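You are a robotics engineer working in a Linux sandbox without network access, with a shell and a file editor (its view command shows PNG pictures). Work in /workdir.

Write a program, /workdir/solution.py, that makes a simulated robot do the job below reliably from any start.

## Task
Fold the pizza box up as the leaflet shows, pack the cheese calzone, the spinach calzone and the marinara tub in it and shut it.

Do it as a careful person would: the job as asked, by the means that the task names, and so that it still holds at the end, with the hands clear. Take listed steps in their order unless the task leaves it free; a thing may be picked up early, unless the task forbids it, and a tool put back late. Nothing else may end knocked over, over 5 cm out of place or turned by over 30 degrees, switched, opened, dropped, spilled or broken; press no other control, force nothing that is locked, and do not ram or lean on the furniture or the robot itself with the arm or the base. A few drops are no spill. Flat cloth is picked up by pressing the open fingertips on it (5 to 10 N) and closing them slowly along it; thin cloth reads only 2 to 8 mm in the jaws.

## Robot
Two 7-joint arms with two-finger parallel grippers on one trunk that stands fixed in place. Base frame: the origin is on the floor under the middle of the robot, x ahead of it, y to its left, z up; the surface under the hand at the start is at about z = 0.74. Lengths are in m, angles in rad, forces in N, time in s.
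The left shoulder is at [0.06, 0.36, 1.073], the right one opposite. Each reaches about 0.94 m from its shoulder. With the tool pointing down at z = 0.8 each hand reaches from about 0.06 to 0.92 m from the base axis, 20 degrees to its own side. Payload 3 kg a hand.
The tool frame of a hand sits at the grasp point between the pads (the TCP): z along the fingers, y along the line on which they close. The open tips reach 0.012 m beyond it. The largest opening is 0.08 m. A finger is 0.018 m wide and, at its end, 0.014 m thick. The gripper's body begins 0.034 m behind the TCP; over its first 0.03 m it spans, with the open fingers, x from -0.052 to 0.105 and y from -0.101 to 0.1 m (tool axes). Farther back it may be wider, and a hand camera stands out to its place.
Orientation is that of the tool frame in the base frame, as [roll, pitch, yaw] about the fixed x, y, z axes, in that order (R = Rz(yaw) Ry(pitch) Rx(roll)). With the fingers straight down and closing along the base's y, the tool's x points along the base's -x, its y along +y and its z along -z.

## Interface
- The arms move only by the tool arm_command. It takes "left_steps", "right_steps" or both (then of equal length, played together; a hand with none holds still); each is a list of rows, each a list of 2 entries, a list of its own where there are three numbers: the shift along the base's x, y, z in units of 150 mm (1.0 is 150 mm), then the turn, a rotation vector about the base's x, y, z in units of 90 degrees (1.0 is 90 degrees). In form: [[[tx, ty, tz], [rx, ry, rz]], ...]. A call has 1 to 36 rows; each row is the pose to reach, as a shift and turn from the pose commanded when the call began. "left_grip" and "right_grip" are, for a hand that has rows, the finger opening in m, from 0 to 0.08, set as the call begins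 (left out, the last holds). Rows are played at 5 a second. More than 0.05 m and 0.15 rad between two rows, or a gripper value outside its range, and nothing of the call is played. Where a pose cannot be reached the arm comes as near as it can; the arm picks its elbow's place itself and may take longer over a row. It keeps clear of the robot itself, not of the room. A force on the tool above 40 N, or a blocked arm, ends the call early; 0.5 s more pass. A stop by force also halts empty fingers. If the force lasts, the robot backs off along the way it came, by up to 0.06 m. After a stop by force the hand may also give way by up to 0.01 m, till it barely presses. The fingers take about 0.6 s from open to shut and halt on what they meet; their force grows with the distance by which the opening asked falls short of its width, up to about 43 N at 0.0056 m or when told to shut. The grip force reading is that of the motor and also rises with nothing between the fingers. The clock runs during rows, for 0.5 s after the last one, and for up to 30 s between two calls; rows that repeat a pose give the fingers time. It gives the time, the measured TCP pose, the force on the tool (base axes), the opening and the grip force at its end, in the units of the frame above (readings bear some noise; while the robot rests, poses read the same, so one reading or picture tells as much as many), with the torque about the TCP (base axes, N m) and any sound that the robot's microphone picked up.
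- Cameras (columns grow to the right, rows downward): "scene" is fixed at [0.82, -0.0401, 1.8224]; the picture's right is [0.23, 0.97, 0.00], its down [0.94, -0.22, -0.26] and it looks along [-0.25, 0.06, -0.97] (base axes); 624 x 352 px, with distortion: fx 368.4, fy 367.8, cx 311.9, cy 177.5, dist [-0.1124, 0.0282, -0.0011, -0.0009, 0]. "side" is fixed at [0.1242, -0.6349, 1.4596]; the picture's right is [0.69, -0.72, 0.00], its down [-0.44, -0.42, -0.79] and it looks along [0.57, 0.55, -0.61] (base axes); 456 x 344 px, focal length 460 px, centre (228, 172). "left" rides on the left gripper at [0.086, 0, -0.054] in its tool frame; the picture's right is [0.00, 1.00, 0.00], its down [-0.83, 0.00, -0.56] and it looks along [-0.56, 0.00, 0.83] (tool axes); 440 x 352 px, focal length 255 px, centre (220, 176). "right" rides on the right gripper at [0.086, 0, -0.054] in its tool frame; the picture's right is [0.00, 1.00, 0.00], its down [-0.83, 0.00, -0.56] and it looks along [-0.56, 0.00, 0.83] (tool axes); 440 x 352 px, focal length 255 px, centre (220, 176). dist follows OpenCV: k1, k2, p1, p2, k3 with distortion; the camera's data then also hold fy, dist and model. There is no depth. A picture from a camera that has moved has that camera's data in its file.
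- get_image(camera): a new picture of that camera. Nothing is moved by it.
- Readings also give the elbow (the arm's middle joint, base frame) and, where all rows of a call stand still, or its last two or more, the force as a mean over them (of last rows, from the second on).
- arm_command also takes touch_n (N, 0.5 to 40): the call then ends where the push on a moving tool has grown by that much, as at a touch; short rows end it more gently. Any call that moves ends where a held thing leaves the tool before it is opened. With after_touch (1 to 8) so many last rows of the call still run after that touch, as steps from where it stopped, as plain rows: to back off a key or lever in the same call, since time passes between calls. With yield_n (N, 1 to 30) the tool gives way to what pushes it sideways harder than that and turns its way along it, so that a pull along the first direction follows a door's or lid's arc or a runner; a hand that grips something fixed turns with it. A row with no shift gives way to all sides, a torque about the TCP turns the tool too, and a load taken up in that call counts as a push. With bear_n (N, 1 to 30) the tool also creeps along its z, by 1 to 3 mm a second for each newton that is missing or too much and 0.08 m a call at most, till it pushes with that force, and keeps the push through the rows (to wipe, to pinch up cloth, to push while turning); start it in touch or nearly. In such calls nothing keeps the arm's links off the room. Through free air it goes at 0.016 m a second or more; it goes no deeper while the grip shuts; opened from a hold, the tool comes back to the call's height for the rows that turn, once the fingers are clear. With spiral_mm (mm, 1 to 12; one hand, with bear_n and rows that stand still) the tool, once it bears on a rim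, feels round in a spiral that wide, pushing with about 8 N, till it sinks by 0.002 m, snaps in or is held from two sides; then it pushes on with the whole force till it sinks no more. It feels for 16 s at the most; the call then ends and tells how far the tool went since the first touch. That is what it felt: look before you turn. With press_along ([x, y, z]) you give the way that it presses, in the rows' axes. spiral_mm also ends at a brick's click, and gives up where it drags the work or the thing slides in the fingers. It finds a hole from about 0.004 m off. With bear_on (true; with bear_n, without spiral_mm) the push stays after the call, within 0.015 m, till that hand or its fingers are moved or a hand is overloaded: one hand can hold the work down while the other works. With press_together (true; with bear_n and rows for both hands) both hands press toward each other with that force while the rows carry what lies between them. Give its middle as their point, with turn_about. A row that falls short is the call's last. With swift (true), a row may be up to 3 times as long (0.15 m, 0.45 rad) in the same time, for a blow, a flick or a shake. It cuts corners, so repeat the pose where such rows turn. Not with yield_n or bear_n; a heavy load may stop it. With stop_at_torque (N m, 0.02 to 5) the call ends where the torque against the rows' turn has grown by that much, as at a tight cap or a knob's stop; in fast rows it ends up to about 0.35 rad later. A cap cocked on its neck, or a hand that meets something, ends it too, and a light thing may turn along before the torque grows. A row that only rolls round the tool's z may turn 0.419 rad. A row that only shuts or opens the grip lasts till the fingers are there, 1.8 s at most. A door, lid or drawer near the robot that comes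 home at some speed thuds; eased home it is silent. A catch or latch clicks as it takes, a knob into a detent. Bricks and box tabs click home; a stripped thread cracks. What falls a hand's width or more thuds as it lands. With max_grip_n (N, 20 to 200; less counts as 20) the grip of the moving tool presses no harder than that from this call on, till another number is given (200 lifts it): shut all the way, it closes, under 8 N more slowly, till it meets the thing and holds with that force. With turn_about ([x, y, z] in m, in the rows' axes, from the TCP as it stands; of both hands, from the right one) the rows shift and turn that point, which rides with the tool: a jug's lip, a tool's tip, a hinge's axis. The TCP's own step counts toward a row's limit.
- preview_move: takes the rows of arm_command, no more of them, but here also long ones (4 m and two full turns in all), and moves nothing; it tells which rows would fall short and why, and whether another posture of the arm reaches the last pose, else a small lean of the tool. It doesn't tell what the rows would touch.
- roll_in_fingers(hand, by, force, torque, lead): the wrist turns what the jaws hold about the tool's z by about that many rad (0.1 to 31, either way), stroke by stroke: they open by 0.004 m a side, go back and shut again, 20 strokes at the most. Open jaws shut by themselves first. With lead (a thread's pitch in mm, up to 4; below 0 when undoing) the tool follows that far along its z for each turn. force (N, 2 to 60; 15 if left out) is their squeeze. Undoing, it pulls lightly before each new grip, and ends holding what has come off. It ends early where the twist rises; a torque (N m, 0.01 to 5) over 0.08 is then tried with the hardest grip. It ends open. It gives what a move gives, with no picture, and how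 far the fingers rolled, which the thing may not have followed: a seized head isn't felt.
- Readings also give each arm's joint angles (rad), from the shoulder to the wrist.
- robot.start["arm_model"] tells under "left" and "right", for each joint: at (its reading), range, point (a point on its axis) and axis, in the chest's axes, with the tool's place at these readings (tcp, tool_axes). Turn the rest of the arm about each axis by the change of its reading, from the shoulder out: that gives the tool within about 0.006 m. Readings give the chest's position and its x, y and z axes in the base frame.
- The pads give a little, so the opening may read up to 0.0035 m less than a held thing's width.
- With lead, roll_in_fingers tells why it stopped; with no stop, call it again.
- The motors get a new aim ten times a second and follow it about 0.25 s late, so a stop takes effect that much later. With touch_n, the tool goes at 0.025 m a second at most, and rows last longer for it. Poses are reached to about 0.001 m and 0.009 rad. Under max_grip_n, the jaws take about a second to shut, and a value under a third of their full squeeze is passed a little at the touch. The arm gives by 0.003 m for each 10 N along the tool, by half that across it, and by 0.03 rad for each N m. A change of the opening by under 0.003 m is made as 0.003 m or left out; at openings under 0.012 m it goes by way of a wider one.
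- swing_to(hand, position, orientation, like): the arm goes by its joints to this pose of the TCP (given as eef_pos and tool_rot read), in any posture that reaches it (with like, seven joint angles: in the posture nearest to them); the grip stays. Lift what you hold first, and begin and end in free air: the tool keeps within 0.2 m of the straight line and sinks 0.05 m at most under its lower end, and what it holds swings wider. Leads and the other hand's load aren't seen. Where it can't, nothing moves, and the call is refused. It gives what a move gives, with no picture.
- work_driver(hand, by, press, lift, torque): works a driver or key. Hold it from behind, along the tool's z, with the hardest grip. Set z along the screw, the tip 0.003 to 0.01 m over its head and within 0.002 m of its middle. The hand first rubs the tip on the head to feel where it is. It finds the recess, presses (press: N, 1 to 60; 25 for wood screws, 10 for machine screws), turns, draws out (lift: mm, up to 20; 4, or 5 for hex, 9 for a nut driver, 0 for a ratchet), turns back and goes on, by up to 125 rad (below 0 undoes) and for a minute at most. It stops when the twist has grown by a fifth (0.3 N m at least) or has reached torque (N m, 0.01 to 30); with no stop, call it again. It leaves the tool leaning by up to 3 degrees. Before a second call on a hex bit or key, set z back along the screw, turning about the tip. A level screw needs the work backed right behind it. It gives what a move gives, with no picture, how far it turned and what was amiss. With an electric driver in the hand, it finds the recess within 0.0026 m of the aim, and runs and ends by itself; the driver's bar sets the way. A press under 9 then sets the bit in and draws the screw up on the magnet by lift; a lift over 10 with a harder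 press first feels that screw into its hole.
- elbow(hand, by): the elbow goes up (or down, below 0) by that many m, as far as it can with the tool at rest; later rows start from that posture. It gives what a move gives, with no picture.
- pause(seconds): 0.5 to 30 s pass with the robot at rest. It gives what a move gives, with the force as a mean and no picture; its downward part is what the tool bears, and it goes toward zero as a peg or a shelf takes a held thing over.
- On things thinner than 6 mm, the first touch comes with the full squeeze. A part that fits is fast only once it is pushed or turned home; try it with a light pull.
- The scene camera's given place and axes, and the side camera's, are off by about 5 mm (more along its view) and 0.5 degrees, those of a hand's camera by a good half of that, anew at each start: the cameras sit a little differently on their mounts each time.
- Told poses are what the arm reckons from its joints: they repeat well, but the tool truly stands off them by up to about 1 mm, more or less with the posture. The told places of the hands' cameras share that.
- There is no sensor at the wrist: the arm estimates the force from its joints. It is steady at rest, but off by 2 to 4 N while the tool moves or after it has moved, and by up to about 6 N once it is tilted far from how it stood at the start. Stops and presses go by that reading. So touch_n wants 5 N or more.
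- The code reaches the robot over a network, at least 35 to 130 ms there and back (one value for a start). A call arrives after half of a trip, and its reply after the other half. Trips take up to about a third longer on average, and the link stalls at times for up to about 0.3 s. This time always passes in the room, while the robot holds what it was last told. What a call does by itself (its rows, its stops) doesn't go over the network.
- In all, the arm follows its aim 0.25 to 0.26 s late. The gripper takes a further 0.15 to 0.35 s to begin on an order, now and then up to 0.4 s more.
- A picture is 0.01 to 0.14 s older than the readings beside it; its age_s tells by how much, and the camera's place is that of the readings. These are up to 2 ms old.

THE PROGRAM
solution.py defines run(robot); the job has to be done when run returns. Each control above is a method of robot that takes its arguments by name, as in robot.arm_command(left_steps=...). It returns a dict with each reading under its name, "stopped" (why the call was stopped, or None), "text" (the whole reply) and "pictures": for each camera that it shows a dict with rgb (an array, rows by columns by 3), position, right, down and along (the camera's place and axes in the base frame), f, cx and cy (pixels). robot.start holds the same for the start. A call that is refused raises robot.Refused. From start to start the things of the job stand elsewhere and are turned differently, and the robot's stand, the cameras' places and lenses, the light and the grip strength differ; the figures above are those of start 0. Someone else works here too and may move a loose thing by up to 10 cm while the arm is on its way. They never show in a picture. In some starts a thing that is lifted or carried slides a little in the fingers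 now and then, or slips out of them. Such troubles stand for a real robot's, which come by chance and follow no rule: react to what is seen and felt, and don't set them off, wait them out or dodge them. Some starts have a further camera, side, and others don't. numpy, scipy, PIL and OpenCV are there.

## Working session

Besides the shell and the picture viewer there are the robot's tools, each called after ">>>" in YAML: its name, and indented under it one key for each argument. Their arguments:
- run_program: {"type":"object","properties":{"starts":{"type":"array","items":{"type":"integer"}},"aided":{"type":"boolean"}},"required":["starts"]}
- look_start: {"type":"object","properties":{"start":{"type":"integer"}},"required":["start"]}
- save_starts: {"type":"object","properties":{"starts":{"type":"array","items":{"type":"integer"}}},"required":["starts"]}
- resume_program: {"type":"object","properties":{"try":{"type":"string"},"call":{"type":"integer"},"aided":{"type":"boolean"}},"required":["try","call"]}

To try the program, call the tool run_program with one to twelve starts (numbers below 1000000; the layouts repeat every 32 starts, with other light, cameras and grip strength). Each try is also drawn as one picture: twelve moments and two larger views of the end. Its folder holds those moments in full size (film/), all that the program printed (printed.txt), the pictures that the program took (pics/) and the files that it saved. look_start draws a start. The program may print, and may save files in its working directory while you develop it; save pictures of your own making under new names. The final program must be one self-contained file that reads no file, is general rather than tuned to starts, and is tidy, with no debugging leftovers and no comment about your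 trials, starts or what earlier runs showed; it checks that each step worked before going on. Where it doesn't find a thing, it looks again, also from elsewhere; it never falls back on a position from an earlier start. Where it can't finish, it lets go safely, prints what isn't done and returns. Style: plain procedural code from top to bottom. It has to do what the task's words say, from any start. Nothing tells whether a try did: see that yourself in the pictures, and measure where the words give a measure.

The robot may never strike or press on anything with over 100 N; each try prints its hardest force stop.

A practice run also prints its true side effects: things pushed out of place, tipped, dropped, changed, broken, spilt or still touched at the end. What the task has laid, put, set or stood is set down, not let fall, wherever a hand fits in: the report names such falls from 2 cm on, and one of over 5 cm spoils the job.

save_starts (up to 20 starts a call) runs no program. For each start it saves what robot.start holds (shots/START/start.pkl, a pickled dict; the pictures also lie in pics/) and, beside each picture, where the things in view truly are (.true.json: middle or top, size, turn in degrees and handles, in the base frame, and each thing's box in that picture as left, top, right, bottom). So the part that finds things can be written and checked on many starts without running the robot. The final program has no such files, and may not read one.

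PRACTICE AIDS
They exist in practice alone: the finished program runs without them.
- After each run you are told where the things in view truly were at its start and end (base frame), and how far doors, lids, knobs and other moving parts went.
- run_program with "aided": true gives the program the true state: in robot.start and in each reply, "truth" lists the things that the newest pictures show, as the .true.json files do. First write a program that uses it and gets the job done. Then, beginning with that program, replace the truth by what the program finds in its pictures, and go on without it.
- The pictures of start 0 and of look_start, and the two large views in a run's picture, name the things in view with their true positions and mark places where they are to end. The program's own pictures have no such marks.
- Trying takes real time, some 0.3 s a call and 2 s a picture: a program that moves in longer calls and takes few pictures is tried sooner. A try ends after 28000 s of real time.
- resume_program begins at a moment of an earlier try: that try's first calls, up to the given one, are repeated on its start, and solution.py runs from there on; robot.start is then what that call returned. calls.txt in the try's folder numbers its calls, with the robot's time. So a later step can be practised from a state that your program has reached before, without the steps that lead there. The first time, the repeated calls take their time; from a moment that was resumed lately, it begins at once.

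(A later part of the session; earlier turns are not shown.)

```bash
cd /workdir; ls; wc -l *.py
```

```text
e1.py
kin.py
last.sh
lay.py
lib0.py
m.png
mont.py
pics
runs
shots
solution.py
stageABC.py
stageD.py
stageE.py
stageF0.py
stageF1.py
stageG.py
stageH.py
stageI.py
stageJ.py
stageK.py
start0
t1.py
t2.py
t3.py
vis.py
   19 e1.py
   30 kin.py
   14 lay.py
  165 lib0.py
   15 mont.py
  184 solution.py
   27 stageABC.py
   16 stageD.py
   16 stageE.py
   16 stageF0.py
   13 stageF1.py
   19 stageG.py
   22 stageH.py
   17 stageI.py
   19 stageJ.py
   19 stageK.py
   11 t1.py
   27 t2.py
    6 t3.py
   25 vis.py
  680 total
```

```bash
cd /workdir; cat lib0.py
```

```text
import numpy as np, cv2, json, pickle
from scipy.spatial.transform import Rotation as Rot
np.set_printoptions(precision=4, suppress=True, linewidth=160)
S={}
A=np.array
def log(*a):
    print(*a,file=open('log.txt','a'))
def fmt(v): return '('+' '.join('%.1f'%x for x in v)+')'
def init(robot):
    S['robot']=robot; S['last']=robot.start; S['cmd']={}; S['T']={}; S['n']=0
    for h in ('left','right'):
        S['cmd'][h]=pose(h)
    note(robot.start)
def note(r):
    for t in r.get('truth',[]): S['T'][t['name']]=t
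def pose(h):
    r=S['last']
    return np.array(r[h+'_eef_pos'],float), Rot.from_euler('xyz',r[h+'_tool_rot']).as_matrix()
DOWN=np.diag([-1.,1,-1])
def rot(ax,deg): 
    ax=np.array(ax,float); return Rot.from_rotvec(ax/np.linalg.norm(ax)*np.radians(deg)).as_matrix()
def RX(d): return rot([1,0,0],d)
def RY(d): return rot([0,1,0],d)
def RZ(d): return rot([0,0,1],d)
def setbox():
    b=S['T']['pizza box']; c=A(b['centre']); y=b['yaw']+180
    S['o']=A([c[0],c[1],0.74]); S['R']=RZ(y)
def W(p,R=None):
    q=S['o']+S['R']@(A(p,float)/1000)
    return q if R is None else (q,S['R']@R)
def B(h):
    p,R=pose(h); return (S['R'].T@(p-S['o'])*1000).round(1)
def F(h): return (S['R'].T@A(S['last'][h+'_contact_force'])).round(1)
def ang(R0,R1): return np.linalg.norm(Rot.from_matrix(R1@R0.T).as_rotvec())
def play(paths,step=0.04,astep=0.14,tag='',**kw):
    n=max(len(v) for v in paths.values()); seq={h:[] for h in paths}; cur={h:S['cmd'][h] for h in paths}
    for k in range(n):
        tg={h:v[min(k,len(v)-1)] for h,v in paths.items()}
        m=int(max([1]+[np.ceil(max(np.linalg.norm(tg[h][0]-cur[h][0])/step,ang(cur[h][1],tg[h][1])/astep)) for h in paths]))
        for h in paths:
            p0,R0=cur[h]; p,R=tg[h]; rv=Rot.from_matrix(R@R0.T).as_rotvec()
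            seq[h]+=[(p0+(p-p0)*j/m,Rot.from_rotvec(rv*j/m).as_matrix()@R0) for j in range(1,m+1)]
        cur=tg
    N=len(next(iter(seq.values())))
    for i in range(0,N,36):
        args={}
        for h in paths:
            p0,R0=S['cmd'][h]
            args[h+'_steps']=[[((p-p0)/0.15).tolist(),(Rot.from_matrix(R@R0.T).as_rotvec()/(np.pi/2)).tolist()] for p,R in seq[h][i:i+36]]
        r=S['robot'].arm_command(**args,**kw); S['last']=r; S['n']+=1
        extra=[l.replace('out of reach, approached as far as the arm can','SHORT') for l in r['text'].split('\n') if not l.startswith(('t:','left_','right_','chest','stops so far','left joints','right joints'))]
        print(S['n'],r['text'],file=open('full.txt','a'))
        for h in paths:
            tgt=seq[h][min(i+35,N-1)]; m=pose(h); err=np.linalg.norm(m[0]-tgt[0])
            S['cmd'][h]=m if (r['stopped'] or 'bear_n' in kw or 'yield_n' in kw or err>0.004+0.0005*np.linalg.norm(F(h))) else tgt
        log(f"[{S['n']}] {tag}",*[f"{h[0].upper() if h in paths else h[0]}{fmt(B(h))} F{fmt(F(h))} op{r[h+'_opening']*1000:.1f}/{r[h+'_finger_force']}" for h in ('left','right') if h in paths or S.get('both')],(r['stopped'] or '')[:60].replace('the force on the tool changed','touch'),[e[:150] for e in extra if e!=r['stopped']] or '')
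        if r['stopped']: break
    return r
def move(h,pR,**kw): return play({h:[pR]},**kw)
def look(cam='side'):
    r=S['robot'].get_image(camera=cam); note(r); S['n']+=1
    log(f"[{S['n']}] look",{t['name'][10:].replace("right ","R").replace("left ","L").replace(" ear",""):t['now'] for t in r.get('truth',[]) if 'now' in t and abs(t['now'])>0.4 and (not S.get('only') or any(k in t['name'] for k in S['only']))},[(t['centre'],t['yaw'],t['tilt']) for t in r.get('truth',[]) if t['name']=='pizza box'])
    return r
def HP(s,a,r,Y,psi=0,sg=1,off=0,dz=0,X0=91.5):
    a=np.radians(a);psi=np.radians(psi)
    u=A([s*np.cos(a),0,np.sin(a)]);n=A([-s*np.sin(a),0,np.cos(a)])
    z=-(u*np.cos(psi)+A([0,1,0])*np.sin(psi));y=sg*n
    return W(A([s*X0,Y,1.5+dz])+u*r+n*off,np.c_[np.cross(y,z),y,z])
def about(pose_,pt,ax,deg):
    p,R=pose_; c=W(pt); Q=rot(S['R']@A(ax,float),deg)
    return c+Q@(p-c),Q@R
def grip(h,w,n=2,**kw): return play({h:[S['cmd'][h]]*n},**{h+'_grip':w},**kw)
def up(h,dz,**kw):
    p,R=S['cmd'][h]; return move(h,(p+[0,0,dz/1000],R),**kw)
def hold(t):
    while t>0: S['last']=S['robot'].pause(seconds=min(t,30)); t-=30
def now(k): return S['T']['pizza box '+k]['now']
PARK={'left':(A([0.42,0.45,1.05]),DOWN),'right':(A([0.42,-0.6,1.05]),DOWN)}
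def park(h):
    p,R=S['cmd'][h]; play({h:[(A([p[0],p[1],max(p[2],0.93)]),R),(PARK[h][0],S.get('pk'+h,RZ(-60 if h=='left' else 60)@DOWN))]},tag='park')
def arc(h,s,a,b,Y,r=37,dz=0,psi=0,**kw): return play({h:[HP(s,x,r,Y,psi,dz=dz) for x in np.linspace(a,b,int(abs(a-b)/7)+2)[1:]]},tag=f'a{b}',**kw)
def fork(h,s,Y,d=25):
    m=52*(1-np.cos(np.radians(d))); w=2*52*np.sin(np.radians(d))+18
    move(h,HP(s,d,37-m-2,Y),step=0.015,touch_n=10,**{h+'_grip':w/1000})
    move(h,HP(s,d,37-m,Y,off=4))
    grip(h,0.02); move(h,HP(s,d,36,Y)); grip(h,0,3)
def ear(h,s,e,t):
    Y=122*e; a=57
    play({h:[HP(s,a,95,Y),HP(s,a,65,Y)]},**{h+'_grip':0.04}); move(h,HP(s,a,39,Y),step=0.015); grip(h,0,3)
    def P(a,b):
        u=A([s*np.cos(np.radians(a)),0,np.sin(np.radians(a))])
        return about(HP(s,a,39,Y,dz=0.5),[s*91.5,93.2*e,2],u,b*s*e)
    play({h:[P(x,0) for x in np.linspace(a,84,5)]+[P(84,x) for x in np.linspace(0,108,16)]},tag='ear'); look(h); hold(t); look(h)
    play({h:[P(84-27*k,108-53*k) for k in np.linspace(0,1,9)]}); grip(h,0.03)
    p,R=S['cmd'][h]; move(h,(p-R[:,2]*0.06,R)); look(h); setbox()
def frame(z,y):
    z=A(z,float); z/=np.linalg.norm(z); y=A(y,float); y=y-z*(y@z); y/=np.linalg.norm(y); return np.c_[np.cross(y,z),y,z]
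def cs(d): return np.cos(np.radians(d)),np.sin(np.radians(d))
def short(r=None):
    pass

def rows(h,poses):
    p0,R0=S['cmd'][h]
    return [[((p-p0)/0.15).tolist(),(Rot.from_matrix(R@R0.T).as_rotvec()/(np.pi/2)).tolist()] for p,R in poses]
def prev(h,poses):
    return S['robot'].preview_move(**{h+'_steps':rows(h,poses)})['text']
def lean(lam,cam):
    # fingers close along box X; camera toward cam*Y; hand leans toward the camera side by lam
    c,s=cs(lam); R=frame([0,-cam*s,-c],[1,0,0])
    return R if R[1,0]*cam>0 else frame([0,-cam*s,-c],[-1,0,0])
AM=pickle.load(open('/workdir/shots/27/start.pkl','rb'))['arm_model']
def rv_(ax,t):
    K=A([[0,-ax[2],ax[1]],[ax[2],0,-ax[0]],[-ax[1],ax[0],0]]); return np.eye(3)+np.sin(t)*K+(1-np.cos(t))*K@K
def fk(h,q):
    m=AM[h]; R=np.eye(3); p=np.zeros(3); P=[];X=[]
    for i in range(7):
        a=A(m['axis'][i]); a=a/np.linalg.norm(a); c=A(m['point'][i])
        P.append(R@c+p+[0,0,1.073]); X.append(R@a)
        Q=rv_(a,q[i]-m['at'][i]); p=p+R@(c-Q@c); R=R@Q
    return R@A(m['tcp'])+p+[0,0,1.073], R@A(m['tool_axes']).T, A(P),A(X)
def ik(h,p,R,q0,it=150):
    m=AM[h]; lo,hi=A(m['range']).T; q=A(q0,float); mid=(lo+hi)/2
    for _ in range(it):
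        t,T,P,X=fk(h,q); e=np.r_[p-t,0.3*Rot.from_matrix(R@T.T).as_rotvec()]
        J=np.vstack([np.cross(X,t-P).T,0.3*X.T]); Ji=J.T@np.linalg.inv(J@J.T+1e-4*np.eye(6))
        g=-((q-mid)/(hi-lo)*2)**3*0.1
        d=Ji@e; d*=min(1,0.3/(np.abs(d).max()+1e-9)); d+=(np.eye(7)-Ji@J)@g
        q=np.clip(q+d,lo,hi)
        if np.abs(d).max()<2e-3: break
    t,T,P,X=fk(h,q); err=np.linalg.norm(p-t)+0.3*np.linalg.norm(Rot.from_matrix(R@T.T).as_rotvec())
    return q,err,np.minimum(q-lo,hi-q).min()
def best(h,p,R):
    c=[ik(h,p,R,[0.2,0.1,0.1,2.0,0,1.1,q7]) for q7 in (-2.8,-0.8,1.2)]
    return max(c,key=lambda c:c[2]-50*c[1])
def swing(h,pR):
    p,R=pR; q,e,m=best(h,p,R)
    r=S['robot'].swing_to(hand=h,position=p.tolist(),orientation=Rot.from_matrix(R).as_euler('xyz').tolist(),like=q.tolist())
    S['last']=r; S['cmd'][h]=pose(h); S['n']+=1
    log(f"[{S['n']}] swing",h,fmt(B(h)),'want',q.round(2),'got',A(r[h+'_joint angles']).round(2),r['stopped'] or '')
def lidf(phi,lam=0):
    c,s=cs(phi); H=A([0,-96.6-52.9*c,1.5+52.9*s]); c,s=cs(phi+lam)
    return H,A([0,-c,s]),A([0,s,c])
def FP(phi,lam,f,r=33,X=0):
    H,s,n=lidf(phi,lam); c,si=cs(f); d=c*s+si*n; m=c*n-si*s
    return W(H+183.1*s+r*d+[X,0,0],frame(-d,m))
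def WP(side,phi,lam,a,t=30,sl=146,psi=45,back=0):
    H,s,n=lidf(phi,lam); c,si=cs(a); e=A([side,0,0]); d=c*e+si*n; m=c*n-si*e; cp,sp=cs(psi); u=cp*d+sp*s
    return W(H+87*e+sl*s+t*d+back*u,frame(-u,m))
def rebox(o,yaw): S['o']=A([o[0],o[1],0.74]); S['R']=RZ(yaw)
def yawnow(): return np.degrees(np.arctan2(S['R'][1,0],S['R'][0,0]))
def FW(z,X=-30,ln=15):
    # pinch of the front wall, hand leaning toward -X, camera toward +X
    c,s=cs(ln); R=frame([s,0,-c],[0,1,0])
    if R[0,0]*S.get('fwcam',-1)<0: R=frame([s,0,-c],[0,-1,0])
    return W([X,93.2,z],R)
def flip(pR): return pR[0],pR[1]@np.diag([-1.,-1,1])
def WG(h,phi,lam,a,back=0,t=28):
    return flip(WP(-1,phi,lam,a,t,90,0,back)) if h=='left' else WP(1,phi,lam,a,t,145,0,back)
def HD(p,yaw): return A(p,float),RZ(yaw)@DOWN

def PU(side,phi,lam,Xc,sl=125,t=26,g=45):
    H,s,n=lidf(phi,lam); c,si=cs(g); d=A([-side*si,0,-c]); u=A([-side*c,0,si])
    R=frame(d,[0,1,0])
    if R[:,0]@u>0: R=frame(d,[0,-1,0])
    return W(H+sl*s+t*n+[side*Xc,0,0]-12*d-9*u,R)
```

```bash
cd /workdir; for f in stageABC.py stageD.py stageE.py stageF0.py stageF1.py stageG.py stageH.py stageI.py stageJ.py stageK.py; do echo "##### $f"; cat $f; done
```

```text
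##### stageABC.py
def run(robot):
    init(robot); setbox(); h='left'; EDGE=0.45
    park('right')
    for k,dz in enumerate((-8,-12)):
        d=A([EDGE+0.05,-0.15,0.74])-S['o']
        if k==0: d=d*0.5
        move(h,W([25,-60,60],DOWN),left_grip=0.08); move(h,W([25,-60,22],DOWN)); move(h,W([25,-60,5],DOWN),touch_n=6); up(h,dz)
        p,R=S['cmd'][h]; move(h,(p+d,R),step=0.008,tag=f'drag {fmt(d*1000)}'); up(h,100); look('left'); setbox()
    Xe=(EDGE-S['o'][0])*1000; Y=40
    play({h:[HP(-1,90,130,Y),HP(-1,60,120,Y),HP(-1,25,75,Y)]},left_grip=0.062)
    fork(h,-1,Y); arc(h,-1,25,106,Y,dz=3); look('left'); hold(35); arc(h,-1,106,57,Y,dz=2)
    grip(h,0.015); move(h,HP(-1,57,37,Y)); grip(h,0,3); look('left'); arc(h,-1,57,75,Y)
    E=S['cmd'][h]; tau=20
    play({h:[about(E,[Xe,0,0],[0,-1,0],x) for x in np.linspace(0,tau,5)]},tag='seesaw'); look('left')
    o,R=S['o'],S['R']; S['o'],S['R']=about((o,R),[Xe,0,0],[0,-1,0],tau)
    h='right'; Y=-50; S['both']=1
    play({h:[HP(1,65,130,Y),HP(1,28,75,Y)]},right_grip=0.068); look('right')
    fork(h,1,Y,28); look('right')
    grip('left',0.04); p,Rl=S['cmd']['left']; move('left',(p-Rl[:,2]*0.07,Rl)); park('left'); S['both']=0
    S['o'],S['R']=o,R
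    move(h,HP(1,60,37,Y,dz=3),step=0.015); arc(h,1,60,106,Y,dz=3); look(h); hold(35); arc(h,1,106,57,Y,dz=2)
    grip(h,0.015); move(h,HP(1,57,37,Y)); grip(h,0,3); grip(h,0.04); move(h,HP(1,57,95,Y)); look(h); setbox()
    ear(h,1,-1,35); ear(h,1,1,35); park(h)
    h='left'; move(h,HP(-1,80,140,122))
    ear(h,-1,-1,35); ear(h,-1,1,35); park(h); look('side'); look('scene')
    r=robot.preview_move(left_steps=[[[0.5,-4,0],[0,0,0]],[[0,-6.5,0],[0,0,0]]]); log(r['text'],list(r))
    hold(0.5)
##### stageD.py
def run(robot):
    init(robot); look('scene'); setbox(); S['both']=1
    c,s=cs(15); Rb=frame([0,s,-c],[1,0,0]); 
    if Rb[1,0]>0: Rb=frame([0,s,-c],[-1,0,0])
    play({'right':[W([0,-75,130],Rb),W([0,-45,30],Rb)]},right_grip=0.07); move('right',W([0,-45,5],Rb),touch_n=6); up('right',-9)
    el=50; c,s=cs(el); a=A([0,c,s]); b=A([0,-s,c]); Rp=frame(-a,[1,0,0])
    if Rp[:,0]@b<0: Rp=frame(-a,[-1,0,0])
    def C(X,r,ang,dy=0):
        c,s=cs(ang); return W(A([X,96.6+r*c+dy,1.5+r*s])+12*a-9*b,Rp)
    play({'left':[C(-88,170,50),C(-88,140,10),C(-88,101,-6.5,25)]},left_grip=0)
    move('left',C(-88,101,-6.5),touch_n=8); look('right')
    for X,r,ang in ((-85,92,20),(-65,78,45),(-35,62,70),(-10,48,90),(0,42,103)):
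        move('left',C(X,r,ang),step=0.012); look('right')
    hold(35); look('left'); look('side')
    play({'left':[C(0,42,60),C(0,90,35),C(0,180,50)]},step=0.015); look('left')
    up('right',100); look('right'); hold(0.5)
##### stageE.py
def roll_pose(Y,z,beta,w):
    c,s=cs(beta); zt=A([0,-s,-c]); e=A([0,c,-s])
    return W(A([0,Y,z])-12*zt+w/2*e,frame(zt,e))
def run(robot):
    init(robot); look('right'); setbox(); S['both']=1
    h='left'; Y=45
    move('right',W([0,-160,130],lean(15,-1))); move(h,W([0,300,200],S['cmd'][h][1])); swing(h,W([0,300,200],lean(0,1))); move(h,HP(-1,75,170,Y))
    play({h:[HP(-1,55,95,Y),HP(-1,55,65,Y)]},left_grip=0.035); move(h,HP(-1,55,37,Y),step=0.015); grip(h,0,3)
    arc(h,-1,55,72,Y); look('left'); arc(h,-1,72,90,Y); look('left')
    def P(th,d):
        c,s=cs(th); return W([22+60.7*c,-108,1.5+60.7*s-33-d],lean(15,-1))
    play({'right':[P(88.6,-60),P(88.6,-10)]},right_grip=0)
    for th,d in ((88.6,0),(90,3),(100,3),(110,3),(118,3),(124,3),(124,5)):
        move('right',P(th,d),step=0.006); look('side')
    grip('left',0.025); move('left',HP(-1,88,130,Y)); look('left'); look('side')
    hold(0.5)
##### stageF0.py
def roll_pose(Y,z,beta,w):
    c,s=cs(beta); zt=A([0,-s,-c]); e=A([0,c,-s])
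    return W(A([0,Y,z])-12*zt+w/2*e,frame(zt,e))
def run(robot):
    init(robot); look('left'); setbox(); S['both']=1
    up('right',-6)
    h='left'; w=40
    play({h:[W([-60,130,170],S['cmd'][h][1]),roll_pose(200,150,25,w),roll_pose(200,90,25,w),roll_pose(190,72,25,w)]},left_grip=w/1000); look('left')
    for Y,z in ((140,84),(110,88),(88,84),(72,75),(63,63)):
        move(h,roll_pose(Y,z,25,w),step=0.012); look('left')
    for beta,z in ((17,48),(8,35),(0,22)):
        move(h,roll_pose(99-w*cs(beta)[0],z,beta,w),step=0.006,astep=0.06); look('left')
    for w in (33,26,19,13):
        play({h:[roll_pose(98.5-w,22,0,w)]*2},left_grip=w/1000); look('left')
    play({h:[roll_pose(88.3,22,0,9.8)]*5},left_grip=0,max_grip_n=25); look('left')
    grip(h,0.03); up(h,90); look('left'); hold(0.5); up('right',90); look('right'); look('side'); hold(0.5)
##### stageF1.py
def sq(beta,w,z=22):
    c,s=cs(beta); zt=A([0,-s,-c]); e=A([0,c,-s])
    return W(A([0,98.1+17*max(0,-s),z])-12*zt-w/2*e,frame(zt,e))
def run(robot):
    init(robot); look('left'); setbox(); S['both']=1
    h='left'
    for b,w in ((-5,33),(-10,26)):
        play({h:[sq(b,w)]*2},left_grip=w/1000); look('left')
    play({h:[sq(-10,20)]*5},left_grip=0,max_grip_n=30); look('left')
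    for b,w in ((-5,17),(0,14),(5,11),(10,10),(0,10)):
        play({h:[sq(b,w)]*3},astep=0.03); look('left')
    play({h:[sq(0,10)]*5},left_grip=0,max_grip_n=200); look('left')
    grip(h,0.03); up(h,90); look('left'); hold(0.5); up('right',90); look('right'); look('side'); hold(0.5)
##### stageG.py
def run(robot):
    init(robot); look('left'); setbox(); S['both']=1
    h='left'; P=lambda z:W([0,93.2,z],DOWN)
    grip(h,0.016); look('left'); move(h,P(26)); move(h,P(14),touch_n=10); look('left'); up(h,-7); look('left'); hold(10); move(h,P(34)); look('left')
    move('right',W([-10,-130,90],lean(15,-1))); park('right'); look('left')
    grip(h,0,4); o,y=S['o'].copy(),yawnow(); path=[]
    for k in np.linspace(0,1,6):
        rebox(o+(A([0.52,-0.09,0.74])-o)*k,y+(-20-y)*k); path.append(P(35))
    play({h:path},step=0.015); move(h,P(34)); grip(h,0.03); up(h,110); look('left'); setbox()
    log(prev('right',[FP(30,0,0,150),FP(0,0,0,90),FP(0,0,0),FP(45,0,0),FP(90,0,0),FP(45,0,0),FP(45,0,100)]))
    swing('right',W([0,-400,220],RX(50)@DOWN))
    play({'right':[FP(15,0,0,120),FP(0,0,0,80)]},right_grip=0.04); look('right'); move('right',FP(0,0,0),step=0.015); grip('right',0,4)
    E=lambda Y,z:W([0,Y,z],lean(0,1))
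    play({h:[E(0,140),E(-142,110),E(-142,30)]},left_grip=0.08); look('left')
    move(h,E(-110,28),step=0.01); look('left'); move(h,E(-86,28),step=0.01); look('left')
    move(h,E(-86,10),touch_n=6); up(h,-5); look('left')
    for phi in (15,30,45):
        play({'right':[FP(x,0,0) for x in np.linspace(phi-15,phi,4)[1:]]}); look('left')
    grip(h,0,3); look('left'); hold(0.5)
##### stageH.py
def run(robot):
    init(robot); rebox((0.52,-0.091),-20); S['both']=1
    h='left'; up(h,40); up(h,80); look('left'); setbox()
    log(best(h,*FW(36)),S['last']['left_joint angles'])
    play({h:[FW(130),FW(80)]},left_grip=0.04); move(h,FW(37),step=0.02); grip(h,0,4); look('side')
    y=yawnow(); o=W([0,-17,0]); rebox(o,y); move(h,FW(37),step=0.01); look('side'); rebox((0.52,-0.091),-20)
    for a,b in ((45,65),(65,95)):
        play({'right':[FP(x-10,10,0) for x in np.linspace(a,b+5,5)[1:]]}); look('side')
    hold(35)
    play({'right':[FP(x,y_,0) for x,y_ in zip(np.linspace(90,40,7)[1:],np.linspace(10,0,7)[1:])]}); look('side')
    h='right'
    play({h:[FP(40,0,f) for f in np.linspace(0,112,15)]}); look('side'); hold(35); look('side')
    play({h:[FP(40,0,f) for f in np.linspace(112,60,8)]}); grip(h,0.04); move(h,FP(40,0,60,100)); look('side'); park(h); look('side')
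    h='left'; path=[]
    for k in np.linspace(0,1,12):
        rebox(o+(A([0.55,-0.03,0.74])-o)*k,y+(-90-y)*k); path.append(FW(38))
    play({h:path},step=0.015,astep=0.08); move(h,FW(37)); grip(h,0.03); up(h,110); look('left'); look('side'); hold(0.5)
    phi,lam=now('back wall'),now('lid')
    for h,side in (('left',-1),('right',1)):
        for fl in (0,1):
            f=flip if fl else (lambda x:x)
            log(h,fl,[best(h,*f(WP(side,phi,lam,a,28,120,0))) for a in (0,50,105)])
##### stageI.py
def run(robot):
    init(robot); look('left'); setbox(); S['both']=1; phi,lam=34.2,-0.5
    H=('left','right')
    for h in H:
        if h=='left': move(h,W([-200,-100,260],S['cmd'][h][1]))
        swing(h,WG(h,phi,lam,45,130))
    play({h:[WG(h,phi,lam,20,100),WG(h,phi,lam,0,60)] for h in H},left_grip=0.05,right_grip=0.05); look('left'); look('right')
    play({h:[WG(h,phi,lam,0)] for h in H},step=0.02); play({h:[WG(h,phi,lam,0)]*4 for h in H},left_grip=0,right_grip=0)
    def to(a0,a1): play({h:[WG(h,phi,lam,x) for x in np.linspace(a,b,17)[1:]] for h,a,b in zip(H,a0,a1)},tag=str(a1)); look('scene')
    to((0,0),(115,20)); hold(35); to((115,20),(55,55)); to((55,55),(50,112)); hold(35); to((50,112),(55,55))
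    play({h:[WG(h,phi,lam,55)]*2 for h in H},left_grip=0.04,right_grip=0.04)
    play({h:[WG(h,phi,lam,55,90)] for h in H}); park('right'); look('scene'); hold(0.5)
    h='left'; t=S['T']['cheese calzone']; c=A(t['centre']); yaw=(t['yaw']+90)%180-90
    move(h,(S['cmd'][h][0]+[0,0,0.05],S['cmd'][h][1])); swing(h,HD([c[0],c[1],0.92],yaw)); look(h)
    move(h,HD([c[0],c[1],0.80],yaw),left_grip=0.07); look(h); move(h,HD([c[0],c[1],0.74+0.02],yaw),step=0.02)
    for w in (52,48,45,42): grip(h,w/1000,3); look(h)
    up(h,15); look(h); log(S['T']['cheese calzone']); up(h,-15); grip(h,0.07); up(h,60); look(h); hold(0.5)
##### stageJ.py
def run(robot):
    init(robot); rebox((0.55,-0.031),-90); look('scene'); setbox(); S['only']=('lid','back wall')
    h='left'
    for name,X,Y,w,z in (('cheese calzone',-42,-26,44.3,21),('spinach calzone',42,-26,44.3,21),('marinara tub',0,50,51,24)):
        t=S['T'][name]; c=A(t['centre']); yaw=(t['yaw']+90)%180-90 if 'cal' in name else 0
        move(h,HD([c[0],c[1],0.86],yaw),left_grip=0.07); move(h,HD([c[0],c[1],0.74+z/1000],yaw),step=0.02); grip(h,w/1000,4); up(h,85)
        p=W([X,Y,z+88]); move(h,HD(p,0)); move(h,HD(W([X,Y,z+12]),0),step=0.02); move(h,HD(W([X,Y,z+3.5]),0),step=0.005); grip(h,(w+9)/1000,3); up(h,90); look(h); log(S['T'][name])
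    hold(0.5)
    H=('left','right'); S['both']=1; SD={'left':-1,'right':1}
    move(h,W([-150,0,220],S['cmd'][h][1]))
    for h in H: swing(h,PU(SD[h],33.6,0,200))
    def go(L,**kw): play({h:[PU(SD[h],*x) for x in L] for h in H},**kw); look('scene')
    go([(33.6,0,125)],left_grip=0,right_grip=0)
    go([(33.6,0,105),(36,1,97),(38,2,92)],step=0.006)
    go([(p,2+6*(p-38)/50,92) for p in np.linspace(38,88,10)],step=0.015)
    go([(89,l,92) for l in np.linspace(8,35,6)],step=0.015)
    go([(89,35,88),(89,42,84)],step=0.004); look('left')
    go([(89,l,84) for l in np.linspace(42,68,6)],step=0.008); look('left')
    hold(35); go([(89,68,100)],step=0.005); look('left'); hold(20); look('scene'); hold(0.5)
##### stageK.py
def run(robot):
    init(robot); rebox((0.555,-0.031),-90); S['only']=('lid','wall'); S['both']=1
    H=('left','right'); SD={'left':-1,'right':1}
    play({h:[PU(SD[h],89,68,140),PU(SD[h],89,30,190)] for h in H})
    Rb=lean(0,-1); Rf=lean(12,1)
    swing('right',W([120,-150,200],Rb)); swing('left',W([-100,110,230],Rf))
    play({'right':[W([30,-125,130],Rb),W([30,-120,47],Rb)]}); move('right',W([30,-108,47],Rb),step=0.005)
    def tip(Y,z,X=-30): return W(A([X,Y,z])-12*Rf[:,2]+9*Rf[:,0],Rf)
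    def top(th,sl): H,s,n=lidf(90,90-th); p=H+sl*s-1.5*n; return tip(p[1]-9,p[2]-1+2)
    def fl(th,f,r=19):
        H,s,n=lidf(90,90-th); c,si=cs(f); d=c*s+si*n; m=c*n-si*s; p=H+183.1*s+r*d-1.5*m; return tip(p[1],p[2])
    h='left'
    play({h:[top(48,150),top(37,150)]}); look(h); play({h:[top(x,150) for x in (30,25,20)]},step=0.008); look(h)
    play({h:[top(32,150),fl(28,40,25),fl(22,55)]}); look(h)
    play({h:[fl(20,f) for f in np.linspace(60,114,8)]}); look(h); look('side')
    play({h:[fl(th,114-(20-th)*0.6) for th in np.linspace(20,9,8)]}); look(h); look('side')
    p,R=S['cmd'][h]; move(h,(p+S['R']@[0,0.012,0.003],R),step=0.004); up(h,45); look(h)
    play({h:[top(20,160),top(10,160)]}); move(h,top(0,160),step=0.004); look(h); move(h,top(-3,160),touch_n=6); look(h); hold(30)
    up(h,80); look(h); move('right',W([30,-125,47],Rb),step=0.005); up('right',120); look(h); hold(30); look('side'); look(h); hold(0.5)
```

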